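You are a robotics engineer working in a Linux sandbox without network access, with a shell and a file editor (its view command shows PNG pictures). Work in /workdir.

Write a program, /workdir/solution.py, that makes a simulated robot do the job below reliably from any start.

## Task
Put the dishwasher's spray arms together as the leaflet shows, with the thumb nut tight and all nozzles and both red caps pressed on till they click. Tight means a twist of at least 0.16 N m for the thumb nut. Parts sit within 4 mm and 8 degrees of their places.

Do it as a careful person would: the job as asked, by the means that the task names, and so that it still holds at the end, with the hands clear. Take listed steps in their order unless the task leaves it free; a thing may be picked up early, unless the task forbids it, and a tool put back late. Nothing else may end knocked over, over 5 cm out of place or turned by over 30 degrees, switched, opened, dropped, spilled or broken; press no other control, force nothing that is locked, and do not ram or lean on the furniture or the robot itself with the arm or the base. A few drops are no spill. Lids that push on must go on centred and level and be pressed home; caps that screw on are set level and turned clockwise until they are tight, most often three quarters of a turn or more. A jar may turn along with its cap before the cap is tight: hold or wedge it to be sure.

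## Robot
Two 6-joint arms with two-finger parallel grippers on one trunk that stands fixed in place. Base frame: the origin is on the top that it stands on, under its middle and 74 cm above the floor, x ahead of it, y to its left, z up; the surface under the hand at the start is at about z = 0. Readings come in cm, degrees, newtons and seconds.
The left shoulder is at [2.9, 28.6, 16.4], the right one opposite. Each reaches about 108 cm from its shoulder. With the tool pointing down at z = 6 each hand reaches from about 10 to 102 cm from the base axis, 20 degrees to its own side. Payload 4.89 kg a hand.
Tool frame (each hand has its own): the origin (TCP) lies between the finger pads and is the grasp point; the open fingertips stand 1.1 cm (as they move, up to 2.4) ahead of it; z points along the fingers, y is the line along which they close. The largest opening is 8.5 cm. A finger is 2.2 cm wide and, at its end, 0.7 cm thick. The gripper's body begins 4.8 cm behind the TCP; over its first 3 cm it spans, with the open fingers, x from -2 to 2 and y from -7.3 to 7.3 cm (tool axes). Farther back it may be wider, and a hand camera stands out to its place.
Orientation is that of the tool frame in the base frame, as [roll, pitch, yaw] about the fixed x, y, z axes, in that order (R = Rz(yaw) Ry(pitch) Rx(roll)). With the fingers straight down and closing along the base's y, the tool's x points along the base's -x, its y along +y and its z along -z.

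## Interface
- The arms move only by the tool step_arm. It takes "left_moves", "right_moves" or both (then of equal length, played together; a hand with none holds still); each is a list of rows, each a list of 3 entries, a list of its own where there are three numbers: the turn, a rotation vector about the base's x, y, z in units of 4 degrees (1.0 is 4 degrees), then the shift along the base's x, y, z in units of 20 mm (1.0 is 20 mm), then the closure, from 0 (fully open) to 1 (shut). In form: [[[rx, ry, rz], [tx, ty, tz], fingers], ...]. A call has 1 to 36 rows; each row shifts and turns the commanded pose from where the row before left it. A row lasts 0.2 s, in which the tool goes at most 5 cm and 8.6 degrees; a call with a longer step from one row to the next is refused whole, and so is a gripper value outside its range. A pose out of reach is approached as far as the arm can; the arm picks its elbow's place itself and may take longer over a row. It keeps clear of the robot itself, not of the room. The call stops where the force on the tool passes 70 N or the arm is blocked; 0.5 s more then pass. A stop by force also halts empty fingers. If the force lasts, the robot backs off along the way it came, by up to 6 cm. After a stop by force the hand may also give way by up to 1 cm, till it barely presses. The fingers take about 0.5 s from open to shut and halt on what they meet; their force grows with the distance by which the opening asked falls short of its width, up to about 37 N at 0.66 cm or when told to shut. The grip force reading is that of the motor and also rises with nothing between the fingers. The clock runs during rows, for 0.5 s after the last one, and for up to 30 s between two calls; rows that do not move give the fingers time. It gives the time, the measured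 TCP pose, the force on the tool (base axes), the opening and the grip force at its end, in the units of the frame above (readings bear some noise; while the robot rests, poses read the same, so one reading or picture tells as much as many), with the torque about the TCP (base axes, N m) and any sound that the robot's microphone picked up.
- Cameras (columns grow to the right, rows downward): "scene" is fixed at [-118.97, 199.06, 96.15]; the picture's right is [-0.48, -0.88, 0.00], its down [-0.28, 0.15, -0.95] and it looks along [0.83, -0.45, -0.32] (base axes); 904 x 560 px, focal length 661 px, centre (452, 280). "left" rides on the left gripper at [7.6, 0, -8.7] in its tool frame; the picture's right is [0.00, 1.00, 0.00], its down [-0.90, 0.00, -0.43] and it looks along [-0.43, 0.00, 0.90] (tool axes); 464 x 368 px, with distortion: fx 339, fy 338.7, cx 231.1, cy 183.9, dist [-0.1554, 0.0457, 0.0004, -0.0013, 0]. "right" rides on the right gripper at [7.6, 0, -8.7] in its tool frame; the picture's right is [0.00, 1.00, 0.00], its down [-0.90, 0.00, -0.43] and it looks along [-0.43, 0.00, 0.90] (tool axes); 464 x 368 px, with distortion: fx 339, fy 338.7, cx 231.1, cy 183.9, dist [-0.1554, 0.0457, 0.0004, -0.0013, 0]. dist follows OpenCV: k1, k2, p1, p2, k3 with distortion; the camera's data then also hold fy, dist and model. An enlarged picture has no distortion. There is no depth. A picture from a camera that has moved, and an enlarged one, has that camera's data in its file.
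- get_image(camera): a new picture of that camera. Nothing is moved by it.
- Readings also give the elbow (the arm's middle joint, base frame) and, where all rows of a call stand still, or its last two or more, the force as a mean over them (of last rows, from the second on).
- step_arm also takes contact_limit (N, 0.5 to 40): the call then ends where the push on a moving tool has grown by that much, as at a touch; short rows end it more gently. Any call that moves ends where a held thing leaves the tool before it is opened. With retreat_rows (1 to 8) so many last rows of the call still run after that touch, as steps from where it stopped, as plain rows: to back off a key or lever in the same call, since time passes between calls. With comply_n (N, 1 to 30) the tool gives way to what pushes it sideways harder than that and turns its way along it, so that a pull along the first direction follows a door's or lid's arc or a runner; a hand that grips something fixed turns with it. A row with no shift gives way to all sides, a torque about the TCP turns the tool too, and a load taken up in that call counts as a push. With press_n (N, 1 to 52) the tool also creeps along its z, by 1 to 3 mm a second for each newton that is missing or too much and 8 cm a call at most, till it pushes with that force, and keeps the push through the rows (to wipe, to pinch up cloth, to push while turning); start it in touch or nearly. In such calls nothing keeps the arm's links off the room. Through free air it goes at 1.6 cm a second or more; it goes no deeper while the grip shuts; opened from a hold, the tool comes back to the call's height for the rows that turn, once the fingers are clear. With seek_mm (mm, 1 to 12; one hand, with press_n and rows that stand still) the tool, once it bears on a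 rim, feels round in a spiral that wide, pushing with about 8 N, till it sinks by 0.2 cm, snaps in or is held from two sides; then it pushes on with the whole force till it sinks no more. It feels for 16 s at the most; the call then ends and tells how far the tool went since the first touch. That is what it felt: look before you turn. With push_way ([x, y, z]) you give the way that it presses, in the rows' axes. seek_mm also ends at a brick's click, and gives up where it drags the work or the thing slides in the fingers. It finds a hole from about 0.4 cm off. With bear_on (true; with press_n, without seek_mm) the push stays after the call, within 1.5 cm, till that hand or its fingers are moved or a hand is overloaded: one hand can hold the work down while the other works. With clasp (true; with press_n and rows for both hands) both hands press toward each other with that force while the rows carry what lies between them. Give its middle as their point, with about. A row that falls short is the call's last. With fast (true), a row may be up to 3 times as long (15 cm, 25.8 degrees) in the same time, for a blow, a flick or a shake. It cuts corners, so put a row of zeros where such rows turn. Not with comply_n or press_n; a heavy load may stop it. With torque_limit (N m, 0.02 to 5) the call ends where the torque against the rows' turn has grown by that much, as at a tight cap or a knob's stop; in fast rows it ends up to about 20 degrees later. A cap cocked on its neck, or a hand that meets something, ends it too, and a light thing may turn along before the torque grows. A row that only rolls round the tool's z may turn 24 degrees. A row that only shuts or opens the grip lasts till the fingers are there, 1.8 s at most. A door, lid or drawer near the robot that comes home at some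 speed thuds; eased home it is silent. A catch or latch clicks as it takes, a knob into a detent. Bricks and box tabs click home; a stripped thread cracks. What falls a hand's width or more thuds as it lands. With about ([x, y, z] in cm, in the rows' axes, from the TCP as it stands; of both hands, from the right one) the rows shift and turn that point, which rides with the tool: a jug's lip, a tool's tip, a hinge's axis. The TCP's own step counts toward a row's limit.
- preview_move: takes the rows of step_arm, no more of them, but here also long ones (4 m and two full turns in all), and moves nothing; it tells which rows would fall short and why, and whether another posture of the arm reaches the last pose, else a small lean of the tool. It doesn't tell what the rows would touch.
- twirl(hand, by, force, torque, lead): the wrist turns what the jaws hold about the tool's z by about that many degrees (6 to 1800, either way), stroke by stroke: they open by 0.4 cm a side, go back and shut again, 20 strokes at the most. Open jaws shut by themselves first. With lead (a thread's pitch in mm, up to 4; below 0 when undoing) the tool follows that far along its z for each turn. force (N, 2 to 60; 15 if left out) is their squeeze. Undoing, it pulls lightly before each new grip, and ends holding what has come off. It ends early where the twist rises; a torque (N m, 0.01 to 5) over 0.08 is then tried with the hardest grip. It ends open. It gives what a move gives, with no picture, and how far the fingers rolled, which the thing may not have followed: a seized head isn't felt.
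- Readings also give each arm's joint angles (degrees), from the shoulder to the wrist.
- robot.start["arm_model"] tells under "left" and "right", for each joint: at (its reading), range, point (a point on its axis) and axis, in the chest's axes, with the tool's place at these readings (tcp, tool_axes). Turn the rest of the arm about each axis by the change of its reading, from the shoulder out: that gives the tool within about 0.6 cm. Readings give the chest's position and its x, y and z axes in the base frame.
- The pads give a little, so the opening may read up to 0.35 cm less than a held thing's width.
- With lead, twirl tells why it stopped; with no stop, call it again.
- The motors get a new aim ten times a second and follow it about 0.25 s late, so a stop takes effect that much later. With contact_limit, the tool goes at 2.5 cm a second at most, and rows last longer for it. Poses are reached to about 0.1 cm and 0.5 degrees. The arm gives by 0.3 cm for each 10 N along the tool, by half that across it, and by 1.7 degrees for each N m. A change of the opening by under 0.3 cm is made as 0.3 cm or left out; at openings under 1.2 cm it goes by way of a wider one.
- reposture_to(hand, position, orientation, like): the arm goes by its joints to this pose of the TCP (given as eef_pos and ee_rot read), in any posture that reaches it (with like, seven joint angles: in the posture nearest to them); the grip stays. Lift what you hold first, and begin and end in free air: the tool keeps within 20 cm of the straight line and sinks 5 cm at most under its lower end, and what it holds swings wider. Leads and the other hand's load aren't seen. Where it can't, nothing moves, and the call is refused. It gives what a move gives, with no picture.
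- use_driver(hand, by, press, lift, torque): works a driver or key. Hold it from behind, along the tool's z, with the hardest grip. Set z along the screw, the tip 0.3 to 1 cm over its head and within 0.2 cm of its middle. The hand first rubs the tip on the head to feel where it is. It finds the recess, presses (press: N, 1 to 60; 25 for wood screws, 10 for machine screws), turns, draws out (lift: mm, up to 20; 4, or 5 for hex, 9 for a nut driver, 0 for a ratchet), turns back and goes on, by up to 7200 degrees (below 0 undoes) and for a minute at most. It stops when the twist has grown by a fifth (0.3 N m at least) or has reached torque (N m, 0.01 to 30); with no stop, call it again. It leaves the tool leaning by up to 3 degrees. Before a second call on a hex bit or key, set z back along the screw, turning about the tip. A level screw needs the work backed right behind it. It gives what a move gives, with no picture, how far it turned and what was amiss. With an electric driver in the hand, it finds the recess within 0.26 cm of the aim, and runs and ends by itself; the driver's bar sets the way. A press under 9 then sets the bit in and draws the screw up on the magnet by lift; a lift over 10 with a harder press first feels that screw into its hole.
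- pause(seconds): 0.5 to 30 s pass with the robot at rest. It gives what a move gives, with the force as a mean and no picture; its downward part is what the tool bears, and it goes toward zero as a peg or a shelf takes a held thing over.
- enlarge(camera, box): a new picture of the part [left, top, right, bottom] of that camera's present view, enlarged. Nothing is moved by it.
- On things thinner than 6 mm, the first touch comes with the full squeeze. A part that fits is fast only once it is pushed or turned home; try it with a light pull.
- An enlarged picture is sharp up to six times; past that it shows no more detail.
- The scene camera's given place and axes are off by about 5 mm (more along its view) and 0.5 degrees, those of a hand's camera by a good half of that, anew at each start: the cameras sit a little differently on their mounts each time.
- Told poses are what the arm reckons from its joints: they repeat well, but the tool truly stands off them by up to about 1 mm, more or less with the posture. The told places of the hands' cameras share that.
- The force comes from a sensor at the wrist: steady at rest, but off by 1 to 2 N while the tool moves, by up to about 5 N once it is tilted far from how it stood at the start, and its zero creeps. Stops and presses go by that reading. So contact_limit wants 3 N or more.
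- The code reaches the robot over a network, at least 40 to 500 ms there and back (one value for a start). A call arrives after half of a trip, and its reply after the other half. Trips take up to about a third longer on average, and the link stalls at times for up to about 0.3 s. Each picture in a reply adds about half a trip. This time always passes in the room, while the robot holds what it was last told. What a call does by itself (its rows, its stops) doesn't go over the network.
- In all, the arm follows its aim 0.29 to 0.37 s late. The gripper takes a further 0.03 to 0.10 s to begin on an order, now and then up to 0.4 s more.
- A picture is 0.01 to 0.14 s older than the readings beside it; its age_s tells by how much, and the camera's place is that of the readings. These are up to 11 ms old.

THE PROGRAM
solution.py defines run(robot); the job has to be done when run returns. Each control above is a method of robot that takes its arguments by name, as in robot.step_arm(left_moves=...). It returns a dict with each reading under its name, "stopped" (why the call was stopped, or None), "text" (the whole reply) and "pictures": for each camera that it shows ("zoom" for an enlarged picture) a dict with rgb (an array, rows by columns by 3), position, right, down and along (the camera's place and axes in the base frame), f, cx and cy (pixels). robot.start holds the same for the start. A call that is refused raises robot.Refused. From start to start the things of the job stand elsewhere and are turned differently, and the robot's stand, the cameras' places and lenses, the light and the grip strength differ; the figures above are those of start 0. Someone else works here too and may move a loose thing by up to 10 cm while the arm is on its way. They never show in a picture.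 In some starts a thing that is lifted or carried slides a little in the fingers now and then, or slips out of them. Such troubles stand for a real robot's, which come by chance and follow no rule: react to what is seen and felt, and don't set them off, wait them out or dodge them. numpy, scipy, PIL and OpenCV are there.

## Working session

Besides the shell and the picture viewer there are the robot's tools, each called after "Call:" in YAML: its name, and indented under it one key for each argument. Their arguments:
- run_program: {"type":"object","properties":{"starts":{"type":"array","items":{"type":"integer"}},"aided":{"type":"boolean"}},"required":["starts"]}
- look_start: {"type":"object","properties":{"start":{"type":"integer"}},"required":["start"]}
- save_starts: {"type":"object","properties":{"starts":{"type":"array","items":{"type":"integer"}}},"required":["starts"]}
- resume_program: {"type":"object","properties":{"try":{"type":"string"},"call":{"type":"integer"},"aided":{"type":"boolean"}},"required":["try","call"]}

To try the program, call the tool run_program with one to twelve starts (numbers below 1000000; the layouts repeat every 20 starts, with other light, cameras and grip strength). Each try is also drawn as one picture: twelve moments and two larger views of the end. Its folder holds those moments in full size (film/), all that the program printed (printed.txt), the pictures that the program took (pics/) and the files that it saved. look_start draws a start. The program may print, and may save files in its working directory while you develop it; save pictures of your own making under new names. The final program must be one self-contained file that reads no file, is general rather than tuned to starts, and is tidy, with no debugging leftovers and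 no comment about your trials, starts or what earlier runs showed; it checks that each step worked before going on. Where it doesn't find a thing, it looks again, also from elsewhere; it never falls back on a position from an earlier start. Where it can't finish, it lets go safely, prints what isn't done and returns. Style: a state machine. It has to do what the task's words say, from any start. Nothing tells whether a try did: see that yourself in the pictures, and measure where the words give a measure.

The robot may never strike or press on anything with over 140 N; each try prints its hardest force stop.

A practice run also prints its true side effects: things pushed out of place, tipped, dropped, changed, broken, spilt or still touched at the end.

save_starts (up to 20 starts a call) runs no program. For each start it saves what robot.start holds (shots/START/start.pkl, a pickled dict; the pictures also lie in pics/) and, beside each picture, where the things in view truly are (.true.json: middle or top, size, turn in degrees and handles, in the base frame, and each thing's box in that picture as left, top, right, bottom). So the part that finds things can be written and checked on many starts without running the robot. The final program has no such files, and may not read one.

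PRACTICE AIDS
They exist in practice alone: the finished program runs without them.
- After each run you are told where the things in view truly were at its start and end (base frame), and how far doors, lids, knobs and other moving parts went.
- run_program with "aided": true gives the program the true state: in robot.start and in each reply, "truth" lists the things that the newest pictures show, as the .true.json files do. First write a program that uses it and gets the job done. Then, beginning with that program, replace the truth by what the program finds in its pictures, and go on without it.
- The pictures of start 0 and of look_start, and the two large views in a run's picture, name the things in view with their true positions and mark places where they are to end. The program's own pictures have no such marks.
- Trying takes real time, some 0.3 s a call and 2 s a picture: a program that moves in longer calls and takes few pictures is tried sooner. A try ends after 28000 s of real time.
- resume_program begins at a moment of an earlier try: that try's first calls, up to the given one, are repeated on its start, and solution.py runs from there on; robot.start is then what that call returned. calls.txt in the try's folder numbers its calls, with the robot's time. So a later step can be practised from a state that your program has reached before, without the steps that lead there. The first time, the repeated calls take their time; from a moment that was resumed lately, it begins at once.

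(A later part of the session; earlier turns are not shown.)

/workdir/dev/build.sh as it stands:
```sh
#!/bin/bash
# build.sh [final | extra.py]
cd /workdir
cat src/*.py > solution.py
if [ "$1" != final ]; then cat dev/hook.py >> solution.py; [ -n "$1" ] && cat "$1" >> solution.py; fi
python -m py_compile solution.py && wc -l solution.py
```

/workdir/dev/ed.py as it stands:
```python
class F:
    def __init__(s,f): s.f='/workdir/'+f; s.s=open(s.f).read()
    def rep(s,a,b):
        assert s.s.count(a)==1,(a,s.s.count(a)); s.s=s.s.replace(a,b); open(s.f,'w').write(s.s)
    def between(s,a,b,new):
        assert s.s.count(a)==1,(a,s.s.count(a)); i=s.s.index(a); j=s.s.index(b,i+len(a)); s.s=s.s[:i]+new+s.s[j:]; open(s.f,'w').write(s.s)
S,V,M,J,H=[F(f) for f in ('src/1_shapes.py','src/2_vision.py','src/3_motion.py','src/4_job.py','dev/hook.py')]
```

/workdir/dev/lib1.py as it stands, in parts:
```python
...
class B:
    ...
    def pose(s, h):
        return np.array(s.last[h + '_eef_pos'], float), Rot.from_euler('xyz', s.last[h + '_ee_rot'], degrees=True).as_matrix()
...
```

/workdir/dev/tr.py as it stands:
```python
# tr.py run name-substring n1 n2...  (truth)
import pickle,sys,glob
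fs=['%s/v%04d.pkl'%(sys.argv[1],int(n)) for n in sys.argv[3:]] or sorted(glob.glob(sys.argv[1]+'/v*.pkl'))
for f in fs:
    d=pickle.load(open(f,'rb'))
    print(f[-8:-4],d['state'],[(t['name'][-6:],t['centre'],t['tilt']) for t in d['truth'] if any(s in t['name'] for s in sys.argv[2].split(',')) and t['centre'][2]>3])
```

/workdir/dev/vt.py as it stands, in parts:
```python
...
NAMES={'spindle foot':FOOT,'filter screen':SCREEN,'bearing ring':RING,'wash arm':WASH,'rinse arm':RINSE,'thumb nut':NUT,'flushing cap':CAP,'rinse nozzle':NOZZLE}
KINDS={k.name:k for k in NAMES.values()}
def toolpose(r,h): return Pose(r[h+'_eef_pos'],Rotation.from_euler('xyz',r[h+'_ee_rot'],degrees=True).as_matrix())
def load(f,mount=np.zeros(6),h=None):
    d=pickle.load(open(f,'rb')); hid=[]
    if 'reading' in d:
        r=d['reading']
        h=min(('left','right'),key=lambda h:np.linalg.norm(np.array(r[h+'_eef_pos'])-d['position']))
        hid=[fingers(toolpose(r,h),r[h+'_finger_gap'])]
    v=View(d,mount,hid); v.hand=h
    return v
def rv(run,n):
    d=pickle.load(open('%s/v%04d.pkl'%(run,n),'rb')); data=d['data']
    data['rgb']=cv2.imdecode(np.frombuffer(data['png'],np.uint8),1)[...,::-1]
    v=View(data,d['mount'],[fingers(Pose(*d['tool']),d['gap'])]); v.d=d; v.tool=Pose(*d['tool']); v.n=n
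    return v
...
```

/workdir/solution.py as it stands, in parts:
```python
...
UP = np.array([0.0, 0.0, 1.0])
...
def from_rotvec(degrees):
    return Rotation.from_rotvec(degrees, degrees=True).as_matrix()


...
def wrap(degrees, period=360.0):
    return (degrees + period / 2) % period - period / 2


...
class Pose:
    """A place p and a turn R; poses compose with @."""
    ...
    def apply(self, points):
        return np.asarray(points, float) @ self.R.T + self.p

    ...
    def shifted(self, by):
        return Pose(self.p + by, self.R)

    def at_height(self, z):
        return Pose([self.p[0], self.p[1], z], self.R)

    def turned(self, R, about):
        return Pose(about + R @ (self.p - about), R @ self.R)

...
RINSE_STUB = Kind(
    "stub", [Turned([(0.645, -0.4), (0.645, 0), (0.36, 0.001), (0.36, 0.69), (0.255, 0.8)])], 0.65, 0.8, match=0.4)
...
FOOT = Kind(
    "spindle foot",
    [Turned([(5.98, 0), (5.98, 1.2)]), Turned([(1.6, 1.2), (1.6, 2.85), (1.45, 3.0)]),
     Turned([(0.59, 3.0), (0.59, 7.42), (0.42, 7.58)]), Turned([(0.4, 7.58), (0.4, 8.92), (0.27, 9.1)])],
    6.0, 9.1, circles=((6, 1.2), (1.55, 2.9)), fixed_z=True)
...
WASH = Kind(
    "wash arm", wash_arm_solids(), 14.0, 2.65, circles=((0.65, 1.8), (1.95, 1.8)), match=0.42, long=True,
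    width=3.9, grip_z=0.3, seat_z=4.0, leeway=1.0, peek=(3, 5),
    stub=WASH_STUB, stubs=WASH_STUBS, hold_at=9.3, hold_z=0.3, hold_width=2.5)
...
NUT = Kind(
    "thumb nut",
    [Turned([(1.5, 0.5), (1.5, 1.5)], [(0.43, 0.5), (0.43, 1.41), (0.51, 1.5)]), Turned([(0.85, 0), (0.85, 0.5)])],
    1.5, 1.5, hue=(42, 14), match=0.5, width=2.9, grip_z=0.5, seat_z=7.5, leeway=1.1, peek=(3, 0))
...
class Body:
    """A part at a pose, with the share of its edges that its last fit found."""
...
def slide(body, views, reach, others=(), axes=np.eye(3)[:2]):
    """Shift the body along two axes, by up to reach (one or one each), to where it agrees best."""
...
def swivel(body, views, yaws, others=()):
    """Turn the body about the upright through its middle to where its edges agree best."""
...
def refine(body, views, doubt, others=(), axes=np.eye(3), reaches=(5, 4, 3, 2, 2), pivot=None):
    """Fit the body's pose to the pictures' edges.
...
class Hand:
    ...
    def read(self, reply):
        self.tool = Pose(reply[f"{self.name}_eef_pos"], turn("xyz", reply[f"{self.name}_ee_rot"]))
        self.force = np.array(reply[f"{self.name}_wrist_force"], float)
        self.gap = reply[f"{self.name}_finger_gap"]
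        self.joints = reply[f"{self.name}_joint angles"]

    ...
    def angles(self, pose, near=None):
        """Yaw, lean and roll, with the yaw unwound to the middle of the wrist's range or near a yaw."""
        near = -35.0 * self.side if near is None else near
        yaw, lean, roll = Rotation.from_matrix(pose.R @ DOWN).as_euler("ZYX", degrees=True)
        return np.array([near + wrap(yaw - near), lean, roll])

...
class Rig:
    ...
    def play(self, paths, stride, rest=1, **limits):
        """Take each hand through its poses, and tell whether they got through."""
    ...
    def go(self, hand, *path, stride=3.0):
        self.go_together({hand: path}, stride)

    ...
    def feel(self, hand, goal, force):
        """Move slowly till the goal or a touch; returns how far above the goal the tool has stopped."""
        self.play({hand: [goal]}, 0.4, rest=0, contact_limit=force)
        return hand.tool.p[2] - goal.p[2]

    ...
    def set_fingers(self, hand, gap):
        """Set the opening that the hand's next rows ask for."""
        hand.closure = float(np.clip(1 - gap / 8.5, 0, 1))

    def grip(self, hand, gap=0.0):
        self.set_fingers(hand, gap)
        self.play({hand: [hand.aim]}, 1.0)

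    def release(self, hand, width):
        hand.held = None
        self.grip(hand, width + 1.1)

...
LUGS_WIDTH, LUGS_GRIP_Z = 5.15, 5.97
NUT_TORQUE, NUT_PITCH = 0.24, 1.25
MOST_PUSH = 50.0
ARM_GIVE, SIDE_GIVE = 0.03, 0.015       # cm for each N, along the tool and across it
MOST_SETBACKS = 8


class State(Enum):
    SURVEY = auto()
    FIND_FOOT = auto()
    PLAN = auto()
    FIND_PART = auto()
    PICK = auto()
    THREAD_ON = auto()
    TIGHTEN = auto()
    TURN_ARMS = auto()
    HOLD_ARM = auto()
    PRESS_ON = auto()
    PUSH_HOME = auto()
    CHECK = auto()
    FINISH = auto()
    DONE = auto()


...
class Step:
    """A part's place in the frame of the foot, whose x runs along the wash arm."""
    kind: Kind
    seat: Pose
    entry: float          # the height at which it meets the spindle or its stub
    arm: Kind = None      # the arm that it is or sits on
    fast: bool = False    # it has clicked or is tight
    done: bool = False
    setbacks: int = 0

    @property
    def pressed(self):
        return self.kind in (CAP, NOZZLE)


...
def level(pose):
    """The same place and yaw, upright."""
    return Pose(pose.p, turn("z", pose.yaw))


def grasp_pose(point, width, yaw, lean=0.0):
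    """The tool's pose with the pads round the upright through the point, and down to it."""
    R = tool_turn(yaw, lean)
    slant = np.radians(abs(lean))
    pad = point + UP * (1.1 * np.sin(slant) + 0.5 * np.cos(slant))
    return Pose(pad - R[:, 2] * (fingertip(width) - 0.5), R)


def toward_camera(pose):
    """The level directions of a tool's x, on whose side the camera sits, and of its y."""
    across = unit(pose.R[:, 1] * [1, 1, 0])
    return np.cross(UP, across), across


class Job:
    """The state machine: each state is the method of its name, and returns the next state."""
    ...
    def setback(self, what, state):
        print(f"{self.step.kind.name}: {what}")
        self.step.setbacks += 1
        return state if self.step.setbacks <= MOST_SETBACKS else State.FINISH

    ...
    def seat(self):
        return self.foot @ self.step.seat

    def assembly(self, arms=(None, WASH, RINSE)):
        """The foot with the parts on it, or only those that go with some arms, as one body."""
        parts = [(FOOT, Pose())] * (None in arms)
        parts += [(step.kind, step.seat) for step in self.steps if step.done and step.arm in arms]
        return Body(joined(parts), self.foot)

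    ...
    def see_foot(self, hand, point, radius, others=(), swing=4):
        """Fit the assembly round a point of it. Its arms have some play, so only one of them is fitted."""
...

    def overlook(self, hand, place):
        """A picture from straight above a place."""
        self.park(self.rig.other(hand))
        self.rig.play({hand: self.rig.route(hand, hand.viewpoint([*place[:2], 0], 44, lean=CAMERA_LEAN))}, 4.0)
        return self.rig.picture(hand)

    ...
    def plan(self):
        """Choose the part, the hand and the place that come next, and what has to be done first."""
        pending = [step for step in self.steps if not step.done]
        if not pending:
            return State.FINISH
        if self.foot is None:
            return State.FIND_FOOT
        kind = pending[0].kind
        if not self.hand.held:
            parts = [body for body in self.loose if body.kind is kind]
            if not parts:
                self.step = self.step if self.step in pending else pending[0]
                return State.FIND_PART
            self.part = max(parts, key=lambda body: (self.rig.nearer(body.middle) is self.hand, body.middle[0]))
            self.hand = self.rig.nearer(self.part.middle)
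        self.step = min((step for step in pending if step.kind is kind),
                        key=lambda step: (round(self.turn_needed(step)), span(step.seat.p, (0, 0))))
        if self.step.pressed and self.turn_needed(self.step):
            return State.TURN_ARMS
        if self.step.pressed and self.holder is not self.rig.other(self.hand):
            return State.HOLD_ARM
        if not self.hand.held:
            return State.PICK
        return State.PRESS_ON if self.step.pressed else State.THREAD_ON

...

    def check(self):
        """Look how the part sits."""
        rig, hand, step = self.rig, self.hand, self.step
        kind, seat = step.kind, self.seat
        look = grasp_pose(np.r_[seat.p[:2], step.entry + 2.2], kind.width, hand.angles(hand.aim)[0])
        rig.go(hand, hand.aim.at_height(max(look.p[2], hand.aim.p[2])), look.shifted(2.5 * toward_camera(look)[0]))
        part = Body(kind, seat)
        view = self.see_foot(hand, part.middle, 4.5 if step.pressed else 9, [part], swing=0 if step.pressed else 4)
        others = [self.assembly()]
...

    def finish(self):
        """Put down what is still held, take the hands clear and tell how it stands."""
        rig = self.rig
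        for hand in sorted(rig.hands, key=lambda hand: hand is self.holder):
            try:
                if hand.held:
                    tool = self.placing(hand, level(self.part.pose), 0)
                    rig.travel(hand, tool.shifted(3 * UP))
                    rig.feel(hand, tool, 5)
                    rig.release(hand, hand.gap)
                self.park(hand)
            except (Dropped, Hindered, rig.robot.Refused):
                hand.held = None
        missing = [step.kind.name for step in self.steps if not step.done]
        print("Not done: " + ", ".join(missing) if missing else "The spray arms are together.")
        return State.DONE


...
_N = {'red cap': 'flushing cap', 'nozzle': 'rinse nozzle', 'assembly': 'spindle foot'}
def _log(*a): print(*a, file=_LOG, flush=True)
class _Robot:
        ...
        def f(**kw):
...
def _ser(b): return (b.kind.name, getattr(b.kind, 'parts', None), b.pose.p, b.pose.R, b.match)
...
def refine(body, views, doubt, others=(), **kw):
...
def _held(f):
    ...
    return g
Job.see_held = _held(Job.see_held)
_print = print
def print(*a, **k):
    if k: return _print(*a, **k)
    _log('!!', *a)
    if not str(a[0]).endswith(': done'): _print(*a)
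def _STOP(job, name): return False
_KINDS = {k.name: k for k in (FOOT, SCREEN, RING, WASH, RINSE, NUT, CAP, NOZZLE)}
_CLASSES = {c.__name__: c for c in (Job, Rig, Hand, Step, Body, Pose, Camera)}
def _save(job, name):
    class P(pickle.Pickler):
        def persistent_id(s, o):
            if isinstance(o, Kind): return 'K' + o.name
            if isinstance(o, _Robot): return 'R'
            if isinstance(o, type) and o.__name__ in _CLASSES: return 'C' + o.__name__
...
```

```bash
cd /workdir; python - <<'E'
exec(open('/workdir/dev/ed.py').read())
J.rep('NUT_TORQUE, NUT_PITCH = 0.24, 1.25','NUT_TORQUE, NUT_PITCH = 0.22, 1.25')
J.rep('''    PUSH_HOME = auto()
''','''    PUSH_HOME = auto()
    STRAIGHTEN = auto()
''')
J.rep('''MOST_SETBACKS = 8
''','''MOST_PROUD, MOST_ASKEW = 0.35, 4.5
MOST_SETBACKS = 8
''')
J.rep('''    def overlook(self, hand, place):''','''    def see_placed(self, hand, yaw):
        """Fit the part on its spindle or stub, where it may stand proud, turned or askew."""
        step, kind = self.step, self.step.kind
        look = grasp_pose(np.r_[self.seat.p[:2], step.entry + 2.2], kind.width, yaw)
        ahead, across = toward_camera(look)
        self.rig.go(hand, hand.aim.at_height(max(look.p[2], hand.aim.p[2])), look.shifted(2.5 * ahead))
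        part = Body(kind, self.seat)
        view = self.see_foot(hand, part.middle, 4 if step.pressed else 9, [part], swing=0 if step.pressed else 4)
        others, fits = [self.assembly()], []
        for tilt in (0, -12, 12) if step.pressed else (0,):
            part = Body(kind, self.seat.turned(from_rotvec(tilt * across), self.seat.p + 0.5 * UP).shifted(0.8 * UP))
            part = slide(part, [view], (1.2, 0.05), others, np.array([UP, across]))
            if kind.long:
                part = swivel(part, [view], np.arange(-15, 16), others)
            doubt = (0.03, 0.03, 1, 5, 5, 0) if step.pressed else (0.02, 0.02, 1, 0, 0, 3 * kind.long)
            fits.append(refine(part, [view], doubt, others))
        return max(fits, key=lambda part: part.match - 0.005 * part.pose.tilt)

    def overlook(self, hand, place):''')
J.between('    def check(self):','    def finish(self):','''    def straighten(self):
        """Grip a part that sits askew on its stub and turn it upright."""
        rig, hand, part = self.rig, self.hand, self.part
        grasp = grasp_pose(part.pose.apply(0.4 * UP), part.kind.width, hand.angles(hand.aim)[0])
        ahead, across = toward_camera(grasp)
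        askew = np.degrees(np.arcsin(part.pose.R[:, 2] @ ahead))
        rig.set_fingers(hand, part.kind.width + 1.5)
        rig.go(hand, grasp.at_height(hand.aim.p[2]), grasp.shifted(2 * UP))
        if rig.feel(hand, grasp, 6) < 0.3:
            rig.grip(hand)
            rig.play({hand: [hand.aim.turned(from_rotvec(askew * np.cross(ahead, UP)), part.pose.apply(0.5 * UP))]}, 0.5)
            rig.release(hand, part.kind.width)
        return self.setback("it sat askew", State.CHECK)

    def check(self):
        """Look how the part sits, if need be also from another side."""
        hand, step, kind = self.hand, self.step, self.step.kind
        yaw = hand.angles(hand.aim)[0]
        self.part = self.see_placed(hand, yaw)
        if self.part.match < kind.match:
            self.part = self.see_placed(hand, yaw - 25 * np.sign(wrap(yaw + 35 * hand.side)))
        part = self.part
        if part.match < kind.match and not step.fast:
            return self.setback("it is not in its place", State.FIND_PART)
        if kind is WASH:
            self.foot = Pose(self.foot.p, level(part.pose).R)
        down, upright = part.pose.p[2] - step.seat.p[2] < MOST_PROUD, part.pose.tilt < MOST_ASKEW
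        step.done = down and upright and (step.fast or not (step.pressed or kind is NUT))
        if step.done:
            print(f"{kind.name}: done")
            return State.PLAN
        if step.pressed and step.setbacks >= MOST_SETBACKS - 2:
            step.done = step.doubtful = True
            return State.PLAN
        if kind is NUT:
            return State.TIGHTEN
        if step.pressed:
            return State.PUSH_HOME if upright else State.STRAIGHTEN
        self.loose.append(part)
        return self.setback("it has not gone right down", State.PLAN)

''')
J.rep('''    done: bool = False
''','''    done: bool = False
    doubtful: bool = False
''')
J.rep('if not step.done]\n        print("Not done','if step.doubtful or not step.done]\n        print("Not done')
H.rep("Job.see_held = _held(Job.see_held)","""Job.see_held = _held(Job.see_held)
def _placed(f):
    def g(self, hand, yaw):
        _G['depth'] += 1
        try: b = f(self, hand, yaw)
        finally: _G['depth'] -= 1
        ts = [t for t in _G['truth'] if t['name'] == _N.get(b.kind.name, b.kind.name)]
        t = min(ts, key=lambda t: np.linalg.norm(np.array(t['centre']) - b.middle)) if ts else None
        _log('    fit [%d] placed' % _G['pic'], b.kind.name, b.pose.p, 'yaw %.1f tilt %.1f' % (b.pose.yaw, b.pose.tilt), 'proud %.2f m %.2f' % (b.pose.p[2] - self.step.seat.p[2], b.match), 'err %s tilt %s' % (b.middle - t['centre'], t['tilt']) if t else '')
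        _REC.append(dict(views=[_G['pic']], state=_G.get('state'), before=_ser(b), after=_ser(b), doubt=None, others=[_ser(self.assembly())]))
        pickle.dump(_REC, open('fits.pkl', 'wb'))
        return b
    return g
Job.see_placed = _placed(Job.see_placed)""")
H.rep("_KINDS = {k.name: k for k in (FOOT,","_KINDS = {k.name: k for k in (RINSE_STUB, FOOT,")
E
sed -i "s/^KINDS={k.name:k for k in NAMES.values()}/KINDS={k.name:k for k in [*NAMES.values(),RINSE_STUB]}/" dev/vt.py
dev/build.sh; python -m pyflakes solution.py 2>&1 | head
```

```text
1588 solution.py
python3.13: No module named pyflakes
```

```bash
cd /workdir; cat > dev/offl.py <<'E'
exec(open('/workdir/dev/vt.py').read())
def loadjob(run,n):
    C={c.__name__:c for c in (Job,Rig,Hand,Step,Body,Pose,Camera)}
    class U(pickle.Unpickler):
        def persistent_load(s,i): return None if i=='R' else KINDS[i[1:]] if i[0]=='K' else C[i[1:]]
    return U(open('%s/job%04d.pkl'%(run,n),'rb')).load()
E
cat > /tmp/a.py <<'E'
exec(open('/workdir/dev/offl.py').read())
ims=[]
for run in sorted(glob.glob('runs/016*')):
    for f in sorted(glob.glob(run+'/job*.pkl')):
        job,name,n=loadjob(run,int(f[-8:-4]))
        if name!='CHECK' or not job.step.pressed: continue
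        try: v=rv(run,n+2)
        except FileNotFoundError: continue
        job.rig.go=lambda *a,**k:None; job.rig.zoom=lambda *a:v
        try: b=job.see_placed(job.hand,job.hand.angles(job.hand.aim)[0])
        except FootLost: print('lost'); continue
        t=min([t for t in v.d['truth'] if NAMES.get(t['name']) is b.kind],key=lambda t:np.linalg.norm(t['centre']-b.middle))
        print(run[-2:],n,b.kind.name,job.step.fast,'m %.2f proud %.2f tilt %.1f'%(b.match,b.pose.p[2]-job.step.seat.p[2],b.pose.tilt),'true',t['tilt'],t['centre'][2])
E
python /tmp/a.py
```

```text
44 163 red cap True m 0.92 proud -0.08 tilt 1.0 true 0 6.5
44 204 red cap True m 0.92 proud -0.08 tilt 1.0 true 0 6.5
44 245 nozzle True m 0.88 proud -0.02 tilt 0.3 true 0 8.4
44 270 nozzle True m 0.86 proud -0.08 tilt 0.7 true 0 8.4
44 299 nozzle True m 0.77 proud -0.27 tilt 3.3 true 0 8.0
44 343 nozzle True m 0.89 proud -0.01 tilt 0.7 true 0 8.4
44 369 nozzle True m 0.89 proud 0.13 tilt 0.7 true 0 8.4
44 401 nozzle False m 0.70 proud 0.19 tilt 4.4 true 1 8.3
45 175 red cap True m 0.80 proud -0.12 tilt 0.8 true 0 6.5
45 215 red cap True m 0.91 proud -0.07 tilt 0.8 true 0 6.5
45 259 nozzle True m 0.90 proud 0.07 tilt 0.7 true 0 8.4
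45 284 nozzle True m 0.83 proud 0.05 tilt 8.7 true 8 8.4
45 309 nozzle True m 0.91 proud -0.11 tilt 0.1 true 0 8.3
45 357 nozzle False m 0.87 proud 0.29 tilt 2.6 true 2 8.7
45 372 nozzle True m 0.89 proud 0.07 tilt 1.4 true 2 8.4
45 400 nozzle True m 0.92 proud 0.18 tilt 1.7 true 1 8.4
45 425 nozzle True m 0.90 proud 0.02 tilt 0.6 true 0 8.3
46 162 red cap True m 0.86 proud -0.07 tilt 0.5 true 0 6.5
46 204 red cap True m 0.87 proud -0.06 tilt 0.9 true 0 6.5
46 247 nozzle True m 0.84 proud 0.03 tilt 0.2 true 0 8.4
46 272 nozzle True m 0.86 proud -0.14 tilt 1.1 true 0 8.3
46 303 nozzle False m 0.86 proud -0.01 tilt 9.8 true 9 8.4
46 321 nozzle False m 0.85 proud -0.52 tilt 8.4 true 9 7.9
46 329 nozzle False m 0.85 proud -0.56 tilt 6.6 true 7 7.9
46 337 nozzle False m 0.87 proud -0.56 tilt 6.0 true 6 7.9
46 345 nozzle False m 0.86 proud -0.58 tilt 5.1 true 6 7.9
46 353 nozzle False m 0.85 proud -0.68 tilt 6.0 true 5 7.9
46 361 nozzle False m 0.85 proud -0.50 tilt 3.1 true 4 7.9
46 369 nozzle False m 0.86 proud -0.52 tilt 2.5 true 4 7.8
46 377 nozzle False m 0.87 proud -0.62 tilt 3.0 true 3 7.8
47 174 red cap True m 0.87 proud -0.03 tilt 1.0 true 0 6.4
47 214 red cap True m 0.83 proud -0.02 tilt 0.5 true 0 6.5
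47 257 nozzle True m 0.85 proud 0.14 tilt 0.7 true 0 8.4
47 281 nozzle True m 0.81 proud 0.03 tilt 0.7 true 1 8.4
47 314 nozzle False m 0.84 proud -0.01 tilt 19.0 true 19 8.2
47 332 nozzle False m 0.86 proud -0.53 tilt 18.7 true 19 7.8
```

Call:
run_program:
  starts: [60,61,62,63,64,65,66,67,80,81,82,83]
  aided: true

```text
start 60: the program ran to its end; ended at 811 s after 483 calls; force stops 0; side effects: none; picture: runs/018_start60/film.png
truly, at the start (base frame, cm): spindle foot middle [27.0, 2.9, 4.6], turned -150.0 degrees; filter screen middle [44.1, 40.4, 1.1], turned -89.0 degrees; bearing ring middle [33.1, 42.6, 0.9], turned -89.0 degrees; wash arm middle [37.4, 28.2, 1.7], turned 1.0 degrees; rinse arm middle [37.5, -26.5, 1.7], turned -90.0 degrees; thumb nut middle [47.5, -38.0, 1.2], turned 0.0 degrees; rinse nozzle middle [27.0, -34.0, 1.3], turned 0.0 degrees; rinse nozzle middle [27.0, -41.5, 1.3], turned 0.0 degrees; rinse nozzle middle [33.2, -34.0, 1.3], turned 0.0 degrees; rinse nozzle middle [33.2, -41.5, 1.3], turned 0.0 degrees; rinse nozzle middle [39.4, -34.0, 1.3], turned 0.0 degrees; rinse nozzle middle [39.4, -41.5, 1.3], turned 0.0 degrees; flushing cap middle [26.1, 43.0, 1.1], turned 1.0 degrees; flushing cap middle [26.2, 36.0, 1.1], turned 1.0 degrees; wash arm leaflet middle [64.5, 0.0, 13.3], turned -90.0 degrees; left wash arm tray middle [37.2, 35.7, 0.7], turned -89.0 degrees
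truly, at the end (base frame, cm): spindle foot middle [27.0, 2.7, 4.6], turned -150.0 degrees; filter screen middle [27.0, 2.8, 1.9], turned -89.0 degrees; bearing ring middle [27.0, 2.7, 3.5], turned -98.0 degrees; wash arm middle [26.9, 2.7, 5.3], turned 179.0 degrees; rinse arm middle [26.9, 2.7, 7.1], turned 2.0 degrees; thumb nut middle [27.0, 2.7, 8.3], turned 11.0 degrees; rinse nozzle middle [27.3, -6.1, 8.4], turned -42.0 degrees; rinse nozzle middle [27.4, -9.9, 8.4], turned -43.0 degrees; rinse nozzle middle [26.4, 15.3, 8.4], turned -87.0 degrees; rinse nozzle middle [27.1, -2.3, 8.4], turned 93.0 degrees; rinse nozzle middle [26.7, 7.7, 8.4], turned -87.0 degrees; rinse nozzle middle [26.5, 11.5, 8.4], turned -87.0 degrees; flushing cap middle [14.7, 2.9, 6.5], turned 135.0 degrees; flushing cap middle [39.1, 2.6, 6.5], turned -45.0 degrees; left wash arm tray middle [37.2, 35.7, 0.7], turned -89.0 degrees; right wash arm tray middle [37.5, -34.5, 0.7], turned -90.0 degrees
rinse arm: the fingers met something
rinse arm: the fingers met something
The spray arms are together.

start 61: the program ran to its end; ended at 907 s after 492 calls; force stops 0; side effects: none; picture: runs/018_start61/film.png
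truly, at the start (base frame, cm): spindle foot middle [35.6, -15.9, 4.6], turned -175.0 degrees; filter screen middle [38.9, 30.8, 1.1], turned -93.0 degrees; bearing ring middle [28.1, 33.8, 0.9], turned -93.0 degrees; wash arm middle [31.4, 19.2, 1.7], turned -3.0 degrees; rinse arm middle [32.5, -36.5, 1.7], turned -90.0 degrees; thumb nut middle [42.5, -48.0, 1.2], turned 0.0 degrees; flushing cap middle [21.1, 34.7, 1.1], turned -3.0 degrees; flushing cap middle [20.8, 27.7, 1.1], turned -3.0 degrees; wash arm leaflet middle [59.5, -10.0, 13.3], turned -90.0 degrees; red staff t-shirt middle [13.8, -73.7, 4.4], its own corners (two of the hem, then the upper outer ends) [[12.9, -64.3, 0.5], [15.7, -74.7, 0.2], [0.8, -65.6, 1.2], [19.7, -66.7, 0.1]], the middle of its top edge [10.5, -84.8, 0.5], 12% lying open
truly, at the end (base frame, cm): spindle foot middle [35.5, -15.9, 4.6], turned -175.0 degrees; filter screen middle [35.5, -16.0, 1.9], turned -92.0 degrees; bearing ring middle [35.5, -15.9, 3.5], turned -124.0 degrees; wash arm middle [35.4, -16.0, 5.3], turned 180.0 degrees; rinse arm middle [35.4, -16.0, 7.1], turned -178.0 degrees; thumb nut middle [35.5, -15.9, 8.3], turned 13.0 degrees; rinse nozzle middle [35.9, -28.6, 8.4], turned -43.0 degrees; rinse nozzle middle [35.7, -24.8, 8.4], turned -42.0 degrees; rinse nozzle middle [35.6, -21.0, 8.4], turned -43.0 degrees; rinse nozzle middle [34.9, -3.4, 8.4], turned 137.0 degrees; rinse nozzle middle [35.1, -7.2, 8.4], turned -87.0 degrees; rinse nozzle middle [35.2, -11.0, 8.4], turned -87.0 degrees; flushing cap middle [47.6, -16.1, 6.5], turned -19.0 degrees; flushing cap middle [23.2, -15.8, 6.5], turned 131.0 degrees; right wash arm tray middle [32.5, -44.5, 0.7], turned -90.0 degrees; left wash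 arm tray middle [31.7, 26.7, 0.7], turned -93.0 degrees
nozzle: it needed another push
The spray arms are together.

start 62: the program ran to its end; ended at 171 s after 91 calls; force stops 0; side effects: arms foot is still touched; arms wash is still touched; picture: runs/018_start62/film.png
truly, at the start (base frame, cm): spindle foot middle [27.5, -15.4, 4.6], turned 162.0 degrees; filter screen middle [44.3, 35.4, 1.1], turned -91.0 degrees; wash arm middle [37.0, 23.5, 1.7], turned -1.0 degrees; rinse arm middle [37.5, -31.5, 1.7], turned -90.0 degrees; thumb nut middle [47.5, -43.0, 1.2], turned 0.0 degrees; wash arm leaflet middle [64.5, -5.0, 13.3], turned -90.0 degrees; right wash arm tray middle [37.5, -39.5, 0.7], turned -90.0 degrees
truly, at the end (base frame, cm): spindle foot middle [30.3, 54.0, 29.3], turned 165.0 degrees; filter screen middle [29.9, 54.0, 26.7], turned -88.0 degrees; wash arm middle [30.4, 54.0, 30.0], turned 8.0 degrees; rinse arm middle [37.5, -31.5, 1.7], turned -90.0 degrees; thumb nut middle [47.5, -43.0, 1.2], turned 0.0 degrees; rinse nozzle middle [27.0, -39.0, 1.3], turned 0.0 degrees; rinse nozzle middle [27.0, -46.5, 1.3], turned 0.0 degrees; rinse nozzle middle [33.2, -39.0, 1.3], turned 0.0 degrees; rinse nozzle middle [33.2, -46.5, 1.3], turned 0.0 degrees; rinse nozzle middle [39.4, -46.5, 1.3], turned 0.0 degrees; flushing cap middle [26.4, 38.8, 1.1], turned -1.0 degrees; flushing cap middle [26.2, 31.8, 1.1], turned -1.0 degrees; red staff t-shirt middle [18.8, -68.7, 4.4], its own corners (two of the hem, then the upper outer ends) [[17.9, -59.3, 0.5], [20.7, -69.7, 0.2], [5.8, -60.6, 1.2], [24.7, -61.7, 0.1]], the middle of its top edge [15.5, -79.8, 0.5], 12% lying open; right wash arm tray middle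 [37.5, -39.5, 0.7], turned -90.0 degrees; left wash arm tray middle [37.2, 31.0, 0.7], turned -91.0 degrees
wash arm: it slipped out of the fingers
wash arm: the foot has moved
wash arm: the foot is nowhere to be seen
Not done: wash arm, rinse arm, thumb nut, red cap, red cap, nozzle, nozzle, nozzle, nozzle, nozzle, nozzle

start 63: the program ran to its end; ended at 854 s after 495 calls; force stops 0; side effects: none; picture: runs/018_start63/film.png
truly, at the start (base frame, cm): spindle foot middle [21.5, -3.4, 4.6], turned -20.0 degrees; filter screen middle [40.7, 32.4, 1.1], turned -92.0 degrees; bearing ring middle [29.8, 35.3, 0.9], turned -92.0 degrees; wash arm middle [33.3, 20.7, 1.7], turned -2.0 degrees; rinse arm middle [32.5, -36.5, 1.7], turned -90.0 degrees; thumb nut middle [42.5, -48.0, 1.2], turned 0.0 degrees; flushing cap middle [22.9, 36.1, 1.1], turned -2.0 degrees; flushing cap middle [22.6, 29.1, 1.1], turned -2.0 degrees; wash arm leaflet middle [57.9, -8.6, 13.3], turned -92.0 degrees; red staff t-shirt middle [13.8, -73.7, 4.4], its own corners (two of the hem, then the upper outer ends) [[12.9, -64.3, 0.5], [15.7, -74.7, 0.2], [0.8, -65.6, 1.2], [19.7, -66.7, 0.1]], the middle of its top edge [10.5, -84.8, 0.5], 12% lying open; left wash arm tray middle [33.6, 28.2, 0.7], turned -92.0 degrees
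truly, at the end (base frame, cm): spindle foot middle [21.4, -3.6, 4.6], turned -20.0 degrees; filter screen middle [21.4, -3.6, 1.9], turned -91.0 degrees; bearing ring middle [21.5, -3.6, 3.5], turned -99.0 degrees; wash arm middle [21.4, -3.6, 5.3], turned -179.0 degrees; rinse arm middle [21.4, -3.6, 7.1], turned -177.0 degrees; thumb nut middle [21.4, -3.6, 8.3], turned 12.0 degrees; rinse nozzle middle [21.8, -12.4, 8.4], turned -42.0 degrees; rinse nozzle middle [22.0, -16.2, 8.4], turned -42.0 degrees; rinse nozzle middle [20.7, 9.0, 8.4], turned 138.0 degrees; rinse nozzle middle [21.6, -8.6, 8.4], turned -42.0 degrees; rinse nozzle middle [21.1, 1.4, 8.4], turned -87.0 degrees; rinse nozzle middle [20.9, 5.2, 8.4], turned -87.0 degrees; flushing cap middle [33.6, -3.4, 6.5], turned -47.0 degrees; flushing cap middle [9.2, -3.9, 6.5], turned 134.0 degrees; right wash arm tray middle [32.5, -44.5, 0.7], turned -90.0 degrees; left wash arm tray middle [33.6, 28.2, 0.7], turned -92.0 degrees
truly, parts that move: calculator plus key slides from 0 (shut) to 4 (open) mm: -0 at the start, -0 to -0 on the way, -0 at the end
nozzle: it needed another push
The spray arms are together.

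start 64: the program ran to its end; ended at 784 s after 475 calls; force stops 0; side effects: none; picture: runs/018_start64/film.png
truly, at the start (base frame, cm): filter screen middle [40.3, 40.3, 1.1], turned -93.0 degrees; bearing ring middle [29.4, 43.3, 0.9], turned -93.0 degrees; wash arm middle [32.7, 28.7, 1.7], turned -3.0 degrees; rinse arm middle [32.5, -26.5, 1.7], turned -90.0 degrees; wash arm leaflet middle [59.5, 0.0, 13.3], turned -90.0 degrees; left wash arm tray middle [33.1, 36.1, 0.7], turned -93.0 degrees
truly, at the end (base frame, cm): spindle foot middle [25.1, 8.1, 4.6], turned 120.0 degrees; filter screen middle [25.2, 8.2, 1.9], turned -91.0 degrees; bearing ring middle [25.2, 8.1, 3.5], turned -97.0 degrees; wash arm middle [25.1, 8.1, 5.3], turned 179.0 degrees; rinse arm middle [25.1, 8.2, 7.1], turned -180.0 degrees; rinse nozzle middle [25.2, -4.4, 8.4], turned -44.0 degrees; rinse nozzle middle [25.1, -0.6, 8.4], turned -44.0 degrees; flushing cap middle [37.3, 7.8, 6.5], turned -50.0 degrees; flushing cap middle [12.9, 8.4, 6.5], turned 131.0 degrees; left wash arm tray middle [33.1, 36.1, 0.7], turned -93.0 degrees; right wash arm tray middle [32.5, -34.5, 0.7], turned -90.0 degrees; red staff t-shirt middle [13.8, -63.7, 4.4], its own corners (two of the hem, then the upper outer ends) [[12.9, -54.3, 0.5], [15.7, -64.7, 0.2], [0.8, -55.6, 1.2], [19.7, -56.7, 0.1]], the middle of its top edge [10.5, -74.8, 0.5], 12% lying open
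The spray arms are together.

start 65: the program ran to its end; ended at 823 s after 514 calls; force stops 0; side effects: none; picture: runs/018_start65/film.png
truly, at the start (base frame, cm): filter screen middle [47.9, 39.2, 1.1], turned -78.0 degrees; bearing ring middle [36.6, 39.4, 0.9], turned -78.0 degrees; wash arm middle [43.5, 26.0, 1.7], turned 12.0 degrees; rinse arm middle [37.5, -31.5, 1.7], turned -90.0 degrees; wash arm leaflet middle [64.5, -5.0, 13.3], turned -90.0 degrees; left wash arm tray middle [42.0, 33.3, 0.7], turned -78.0 degrees; right wash arm tray middle [37.5, -39.5, 0.7], turned -90.0 degrees
truly, at the end (base frame, cm): spindle foot middle [28.1, -4.9, 4.6], turned 95.0 degrees; filter screen middle [28.2, -4.9, 1.9], turned -87.0 degrees; bearing ring middle [28.2, -4.9, 3.5], turned -116.0 degrees; wash arm middle [28.1, -4.9, 5.3], turned -179.0 degrees; rinse arm middle [28.1, -4.8, 7.1], turned -177.0 degrees; rinse nozzle middle [28.6, -13.6, 8.4], turned -42.0 degrees; rinse nozzle middle [28.8, -17.4, 8.4], turned 95.0 degrees; rinse nozzle middle [28.4, -9.8, 8.4], turned 93.0 degrees; flushing cap middle [15.9, -5.1, 6.5], turned 148.0 degrees; flushing cap middle [40.3, -4.8, 6.5], turned -165.0 degrees; right wash arm tray middle [37.5, -39.5, 0.7], turned -90.0 degrees; left wash arm tray middle [42.0, 33.4, 0.7], turned -78.0 degrees; red staff t-shirt middle [18.8, -68.7, 4.4], its own corners (two of the hem, then the upper outer ends) [[17.9, -59.3, 0.5], [20.7, -69.7, 0.2], [5.8, -60.6, 1.2], [24.7, -61.7, 0.1]], the middle of its top edge [15.5, -79.8, 0.5], 12% lying open
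nozzle: it needed another push
nozzle: it is not where it was
The spray arms are together.

start 66: the program ran to its end; ended at 873 s after 491 calls; force stops 0; side effects: none; picture: runs/018_start66/film.png
truly, at the start (base frame, cm): spindle foot middle [29.9, 0.7, 4.6], turned 5.0 degrees; filter screen middle [46.4, 40.4, 1.1], turned -93.0 degrees; bearing ring middle [35.5, 43.4, 0.9], turned -93.0 degrees; wash arm middle [38.7, 28.8, 1.7], turned -3.0 degrees; rinse arm middle [37.5, -26.5, 1.7], turned -90.0 degrees; thumb nut middle [47.5, -38.0, 1.2], turned 0.0 degrees; rinse nozzle middle [27.0, -34.0, 1.3], turned 0.0 degrees; rinse nozzle middle [27.0, -41.5, 1.3], turned 0.0 degrees; rinse nozzle middle [33.2, -34.0, 1.3], turned 0.0 degrees; rinse nozzle middle [33.2, -41.5, 1.3], turned 0.0 degrees; rinse nozzle middle [39.4, -34.0, 1.3], turned 0.0 degrees; rinse nozzle middle [39.4, -41.5, 1.3], turned 0.0 degrees; flushing cap middle [28.6, 44.3, 1.1], turned -3.0 degrees; flushing cap middle [28.2, 37.3, 1.1], turned -3.0 degrees; wash arm leaflet middle [64.5, 0.0, 13.3], turned -90.0 degrees; right wash arm tray middle [37.5, -34.5, 0.7], turned -90.0 degrees
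truly, at the end (base frame, cm): spindle foot middle [29.9, 0.7, 4.6], turned -4.0 degrees; filter screen middle [29.9, 0.6, 1.9], turned -99.0 degrees; bearing ring middle [30.0, 0.7, 3.5], turned -108.0 degrees; wash arm middle [29.8, 0.6, 5.3], turned 180.0 degrees; rinse arm middle [29.8, 0.6, 7.1], turned -178.0 degrees; thumb nut middle [29.9, 0.7, 8.3], turned 1.0 degrees; rinse nozzle middle [30.2, -12.0, 8.4], turned -43.0 degrees; rinse nozzle middle [30.1, -8.2, 8.4], turned -43.0 degrees; rinse nozzle middle [30.0, -4.4, 8.4], turned 92.0 degrees; rinse nozzle middle [29.4, 13.2, 8.4], turned -87.0 degrees; rinse nozzle middle [29.6, 9.4, 8.4], turned -88.0 degrees; rinse nozzle middle [29.7, 5.6, 8.4], turned -88.0 degrees; flushing cap middle [42.0, 0.6, 6.5], turned -49.0 degrees; flushing cap middle [17.6, 0.6, 6.5], turned 132.0 degrees; left wash arm tray middle [39.1, 36.2, 0.7], turned -93.0 degrees; right wash arm tray middle [37.5, -34.5, 0.7], turned -90.0 degrees
nozzle: it needed another push
The spray arms are together.

start 67: the program ran to its end; ended at 911 s after 570 calls; force stops 0; side effects: none; picture: runs/018_start67/film.png
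truly, at the start (base frame, cm): spindle foot middle [36.7, 2.0, 4.6], turned 40.0 degrees; filter screen middle [47.1, 36.4, 1.1], turned -92.0 degrees; bearing ring middle [36.2, 39.3, 0.9], turned -92.0 degrees; wash arm middle [39.6, 24.7, 1.7], turned -2.0 degrees; rinse arm middle [37.5, -31.5, 1.7], turned -90.0 degrees; thumb nut middle [47.5, -43.0, 1.2], turned 0.0 degrees; rinse nozzle middle [27.0, -39.0, 1.3], turned 0.0 degrees; rinse nozzle middle [27.0, -46.5, 1.3], turned 0.0 degrees; rinse nozzle middle [33.2, -39.0, 1.3], turned 0.0 degrees; rinse nozzle middle [33.2, -46.5, 1.3], turned 0.0 degrees; rinse nozzle middle [39.4, -39.0, 1.3], turned 0.0 degrees; rinse nozzle middle [39.4, -46.5, 1.3], turned 0.0 degrees; flushing cap middle [29.2, 40.1, 1.1], turned -2.0 degrees; flushing cap middle [29.0, 33.1, 1.1], turned -2.0 degrees; wash arm leaflet middle [64.5, -5.0, 13.3], turned -90.0 degrees; right wash arm tray middle [37.5, -39.5, 0.7], turned -90.0 degrees
truly, at the end (base frame, cm): spindle foot middle [36.4, 1.9, 4.6], turned 39.0 degrees; filter screen middle [36.4, 1.9, 1.9], turned -91.0 degrees; bearing ring middle [36.5, 2.0, 3.5], turned -97.0 degrees; wash arm middle [36.4, 2.0, 5.3], turned -179.0 degrees; rinse arm middle [36.3, 2.0, 7.1], turned -177.0 degrees; thumb nut middle [36.4, 1.9, 8.3], turned 11.0 degrees; rinse nozzle middle [37.0, -10.6, 8.4], turned -42.0 degrees; rinse nozzle middle [36.8, -6.8, 8.4], turned -42.0 degrees; rinse nozzle middle [36.6, -3.0, 8.4], turned 93.0 degrees; rinse nozzle middle [35.7, 14.6, 8.4], turned -86.0 degrees; rinse nozzle middle [35.9, 10.8, 8.4], turned -86.0 degrees; rinse nozzle middle [36.1, 7.0, 8.4], turned -87.0 degrees; flushing cap middle [48.6, 2.3, 6.5], turned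 -46.0 degrees; flushing cap middle [24.2, 1.7, 6.5], turned 134.0 degrees; right wash arm tray middle [37.5, -39.5, 0.7], turned -90.0 degrees; left wash arm tray middle [39.9, 32.2, 0.7], turned -92.0 degrees
nozzle: it needed another push
nozzle: it needed another push
nozzle: it needed another push
The spray arms are together.

start 80: the program ran to its end; ended at 997 s after 503 calls; force stops 0; side effects: none; picture: runs/018_start80/film.png
truly, at the start (base frame, cm): filter screen middle [44.1, 40.4, 1.1], turned -89.0 degrees; bearing ring middle [33.1, 42.6, 0.9], turned -89.0 degrees; wash arm middle [37.4, 28.2, 1.7], turned 1.0 degrees; rinse arm middle [37.5, -26.5, 1.7], turned -90.0 degrees; thumb nut middle [47.5, -38.0, 1.2], turned 0.0 degrees; rinse nozzle middle [39.4, -34.0, 1.3], turned 0.0 degrees; rinse nozzle middle [39.4, -41.5, 1.3], turned 0.0 degrees; flushing cap middle [26.1, 43.0, 1.1], turned 1.0 degrees; flushing cap middle [26.2, 36.0, 1.1], turned 1.0 degrees; wash arm leaflet middle [64.5, 0.0, 13.3], turned -90.0 degrees; right wash arm tray middle [37.5, -34.5, 0.7], turned -90.0 degrees; left wash arm tray middle [37.2, 35.7, 0.7], turned -89.0 degrees
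truly, at the end (base frame, cm): spindle foot middle [26.7, 2.9, 4.6], turned -149.0 degrees; filter screen middle [26.7, 2.9, 1.9], turned -90.0 degrees; bearing ring middle [26.8, 2.9, 3.5], turned -92.0 degrees; wash arm middle [26.7, 2.9, 5.3], turned -178.0 degrees; rinse arm middle [26.7, 3.0, 7.1], turned -179.0 degrees; rinse nozzle middle [26.9, -5.8, 8.4], turned -44.0 degrees; rinse nozzle middle [26.9, -9.6, 8.4], turned -44.0 degrees; flushing cap middle [14.5, 2.5, 6.5], turned 138.0 degrees; flushing cap middle [38.9, 3.3, 6.5], turned -43.0 degrees; left wash arm tray middle [37.2, 35.7, 0.7], turned -89.0 degrees; right wash arm tray middle [37.5, -34.5, 0.7], turned -90.0 degrees; red staff t-shirt middle [18.8, -63.7, 4.4], its own corners (two of the hem, then the upper outer ends) [[17.9, -54.3, 0.5], [20.7, -64.7, 0.2], [5.8, -55.6, 1.2], [24.7, -56.7, 0.1]], the middle of its top edge [15.5, -74.8, 0.5], 12% lying open
nozzle: it needed another push
The spray arms are together.

start 81: the program ran to its end; ended at 804 s after 519 calls; force stops 0; side effects: none; picture: runs/018_start81/film.png
truly, at the start (base frame, cm): spindle foot middle [35.6, -15.9, 4.6], turned -175.0 degrees; filter screen middle [38.9, 30.8, 1.1], turned -93.0 degrees; bearing ring middle [28.1, 33.8, 0.9], turned -93.0 degrees; wash arm middle [31.4, 19.2, 1.7], turned -3.0 degrees; rinse arm middle [32.5, -36.5, 1.7], turned -90.0 degrees; flushing cap middle [21.1, 34.7, 1.1], turned -3.0 degrees; flushing cap middle [20.8, 27.7, 1.1], turned -3.0 degrees; wash arm leaflet middle [59.5, -10.0, 13.3], turned -90.0 degrees; red staff t-shirt middle [13.8, -73.7, 4.4], its own corners (two of the hem, then the upper outer ends) [[12.9, -64.3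, 0.5], [15.7, -74.7, 0.2], [0.8, -65.6, 1.2], [19.7, -66.7, 0.1]], the middle of its top edge [10.5, -84.8, 0.5], 12% lying open
truly, at the end (base frame, cm): spindle foot middle [35.6, -16.0, 4.6], turned -174.0 degrees; filter screen middle [35.6, -16.0, 1.9], turned -91.0 degrees; bearing ring middle [35.7, -16.0, 3.5], turned -98.0 degrees; wash arm middle [35.6, -15.9, 5.3], turned -179.0 degrees; rinse arm middle [35.6, -15.9, 7.1], turned -177.0 degrees; thumb nut middle [35.6, -16.0, 8.3], turned 11.0 degrees; rinse nozzle middle [36.3, -28.5, 8.4], turned -41.0 degrees; rinse nozzle middle [36.1, -24.7, 8.4], turned -41.0 degrees; flushing cap middle [47.8, -15.8, 6.5], turned -18.0 degrees; flushing cap middle [23.4, -16.1, 6.5], turned 118.0 degrees; right wash arm tray middle [32.5, -44.5, 0.7], turned -90.0 degrees; left wash arm tray middle [31.7, 26.7, 0.7], turned -93.0 degrees; wash arm leaflet middle [59.5, -10.0, 13.3], turned -90.0 degrees; red staff t-shirt middle [13.8, -73.7, 4.4], its own corners (two of the hem, then the upper outer ends) [[12.9, -64.3, 0.5], [15.7, -74.7, 0.2], [0.8, -65.6, 1.2], [19.7, -66.7, 0.1]], the middle of its top edge [10.5, -84.8, 0.5], 12% lying open
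bearing ring: it is not where it was
nozzle: it needed another push
The spray arms are together.

start 82: the program ran to its end; ended at 765 s after 458 calls; force stops 0; side effects: none; picture: runs/018_start82/film.png
truly, at the start (base frame, cm): spindle foot middle [27.5, -15.4, 4.6], turned 162.0 degrees; filter screen middle [44.3, 35.4, 1.1], turned -91.0 degrees; wash arm middle [37.0, 23.5, 1.7], turned -1.0 degrees; rinse arm middle [37.5, -31.5, 1.7], turned -90.0 degrees; wash arm leaflet middle [64.5, -5.0, 13.3], turned -90.0 degrees; right wash arm tray middle [37.5, -39.5, 0.7], turned -90.0 degrees; left wash arm tray middle [37.2, 31.0, 0.7], turned -91.0 degrees
truly, at the end (base frame, cm): spindle foot middle [27.5, -15.5, 4.6], turned 162.0 degrees; filter screen middle [27.4, -15.5, 1.9], turned -91.0 degrees; bearing ring middle [27.5, -15.5, 3.5], turned -97.0 degrees; wash arm middle [27.4, -15.5, 5.3], turned 179.0 degrees; rinse arm middle [27.4, -15.5, 7.1], turned -179.0 degrees; rinse nozzle middle [27.6, -24.3, 8.4], turned -44.0 degrees; rinse nozzle middle [27.6, -28.1, 8.4], turned -44.0 degrees; flushing cap middle [39.6, -15.7, 6.5], turned -48.0 degrees; flushing cap middle [15.2, -15.4, 6.5], turned 132.0 degrees; right wash arm tray middle [37.5, -39.5, 0.7], turned -90.0 degrees; left wash arm tray middle [37.2, 31.0, 0.7], turned -91.0 degrees; red staff t-shirt middle [18.8, -68.7, 4.4], its own corners (two of the hem, then the upper outer ends) [[17.9, -59.3, 0.5], [20.7, -69.7, 0.2], [5.8, -60.6, 1.2], [24.7, -61.7, 0.1]], the middle of its top edge [15.5, -79.8, 0.5], 12% lying open
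The spray arms are together.

start 83: the program ran to its end; ended at 954 s after 640 calls; force stops 0; side effects: none; picture: runs/018_start83/film.png
truly, at the start (base frame, cm): spindle foot middle [21.5, -3.4, 4.6], turned -20.0 degrees; filter screen middle [40.7, 32.4, 1.1], turned -92.0 degrees; bearing ring middle [29.8, 35.3, 0.9], turned -92.0 degrees; wash arm middle [33.3, 20.7, 1.7], turned -2.0 degrees; rinse arm middle [32.5, -36.5, 1.7], turned -90.0 degrees; thumb nut middle [42.5, -48.0, 1.2], turned 0.0 degrees; flushing cap middle [22.9, 36.1, 1.1], turned -2.0 degrees; flushing cap middle [22.6, 29.1, 1.1], turned -2.0 degrees; wash arm leaflet middle [57.9, -8.6, 13.3], turned -92.0 degrees; red staff t-shirt middle [13.8, -73.7, 4.4], its own corners (two of the hem, then the upper outer ends) [[12.9, -64.3, 0.5], [15.7, -74.7, 0.2], [0.8, -65.6, 1.2], [19.7, -66.7, 0.1]], the middle of its top edge [10.5, -84.8, 0.5], 12% lying open; left wash arm tray middle [33.6, 28.2, 0.7], turned -92.0 degrees
truly, at the end (base frame, cm): spindle foot middle [21.5, -3.5, 4.6], turned -20.0 degrees; filter screen middle [21.5, -3.5, 1.9], turned -90.0 degrees; bearing ring middle [21.6, -3.5, 3.5], turned -100.0 degrees; wash arm middle [21.6, -3.5, 5.3], turned -178.0 degrees; rinse arm middle [21.5, -3.6, 7.1], turned -178.0 degrees; thumb nut middle [21.5, -3.5, 8.3], turned 10.0 degrees; rinse nozzle middle [21.9, -16.2, 8.4], turned -42.0 degrees; rinse nozzle middle [21.8, -12.4, 8.4], turned -43.0 degrees; rinse nozzle middle [21.7, -8.6, 8.4], turned -43.0 degrees; rinse nozzle middle [21.1, 9.0, 8.4], turned 138.0 degrees; rinse nozzle middle [21.2, 5.2, 8.4], turned -87.0 degrees; rinse nozzle middle [21.4, 1.4, 8.5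], turned -88.0 degrees; flushing cap middle [33.7, -3.1, 6.5], turned -46.0 degrees; flushing cap middle [9.4, -3.9, 6.5], turned 135.0 degrees; right wash arm tray middle [32.5, -44.5, 0.7], turned -90.0 degrees; left wash arm tray middle [33.6, 28.2, 0.7], turned -92.0 degrees
nozzle: it sat askew
nozzle: it needed another push
nozzle: it needed another push
nozzle: it needed another push
nozzle: it needed another push
nozzle: it needed another push
nozzle: it needed another push
Not done: nozzle
```

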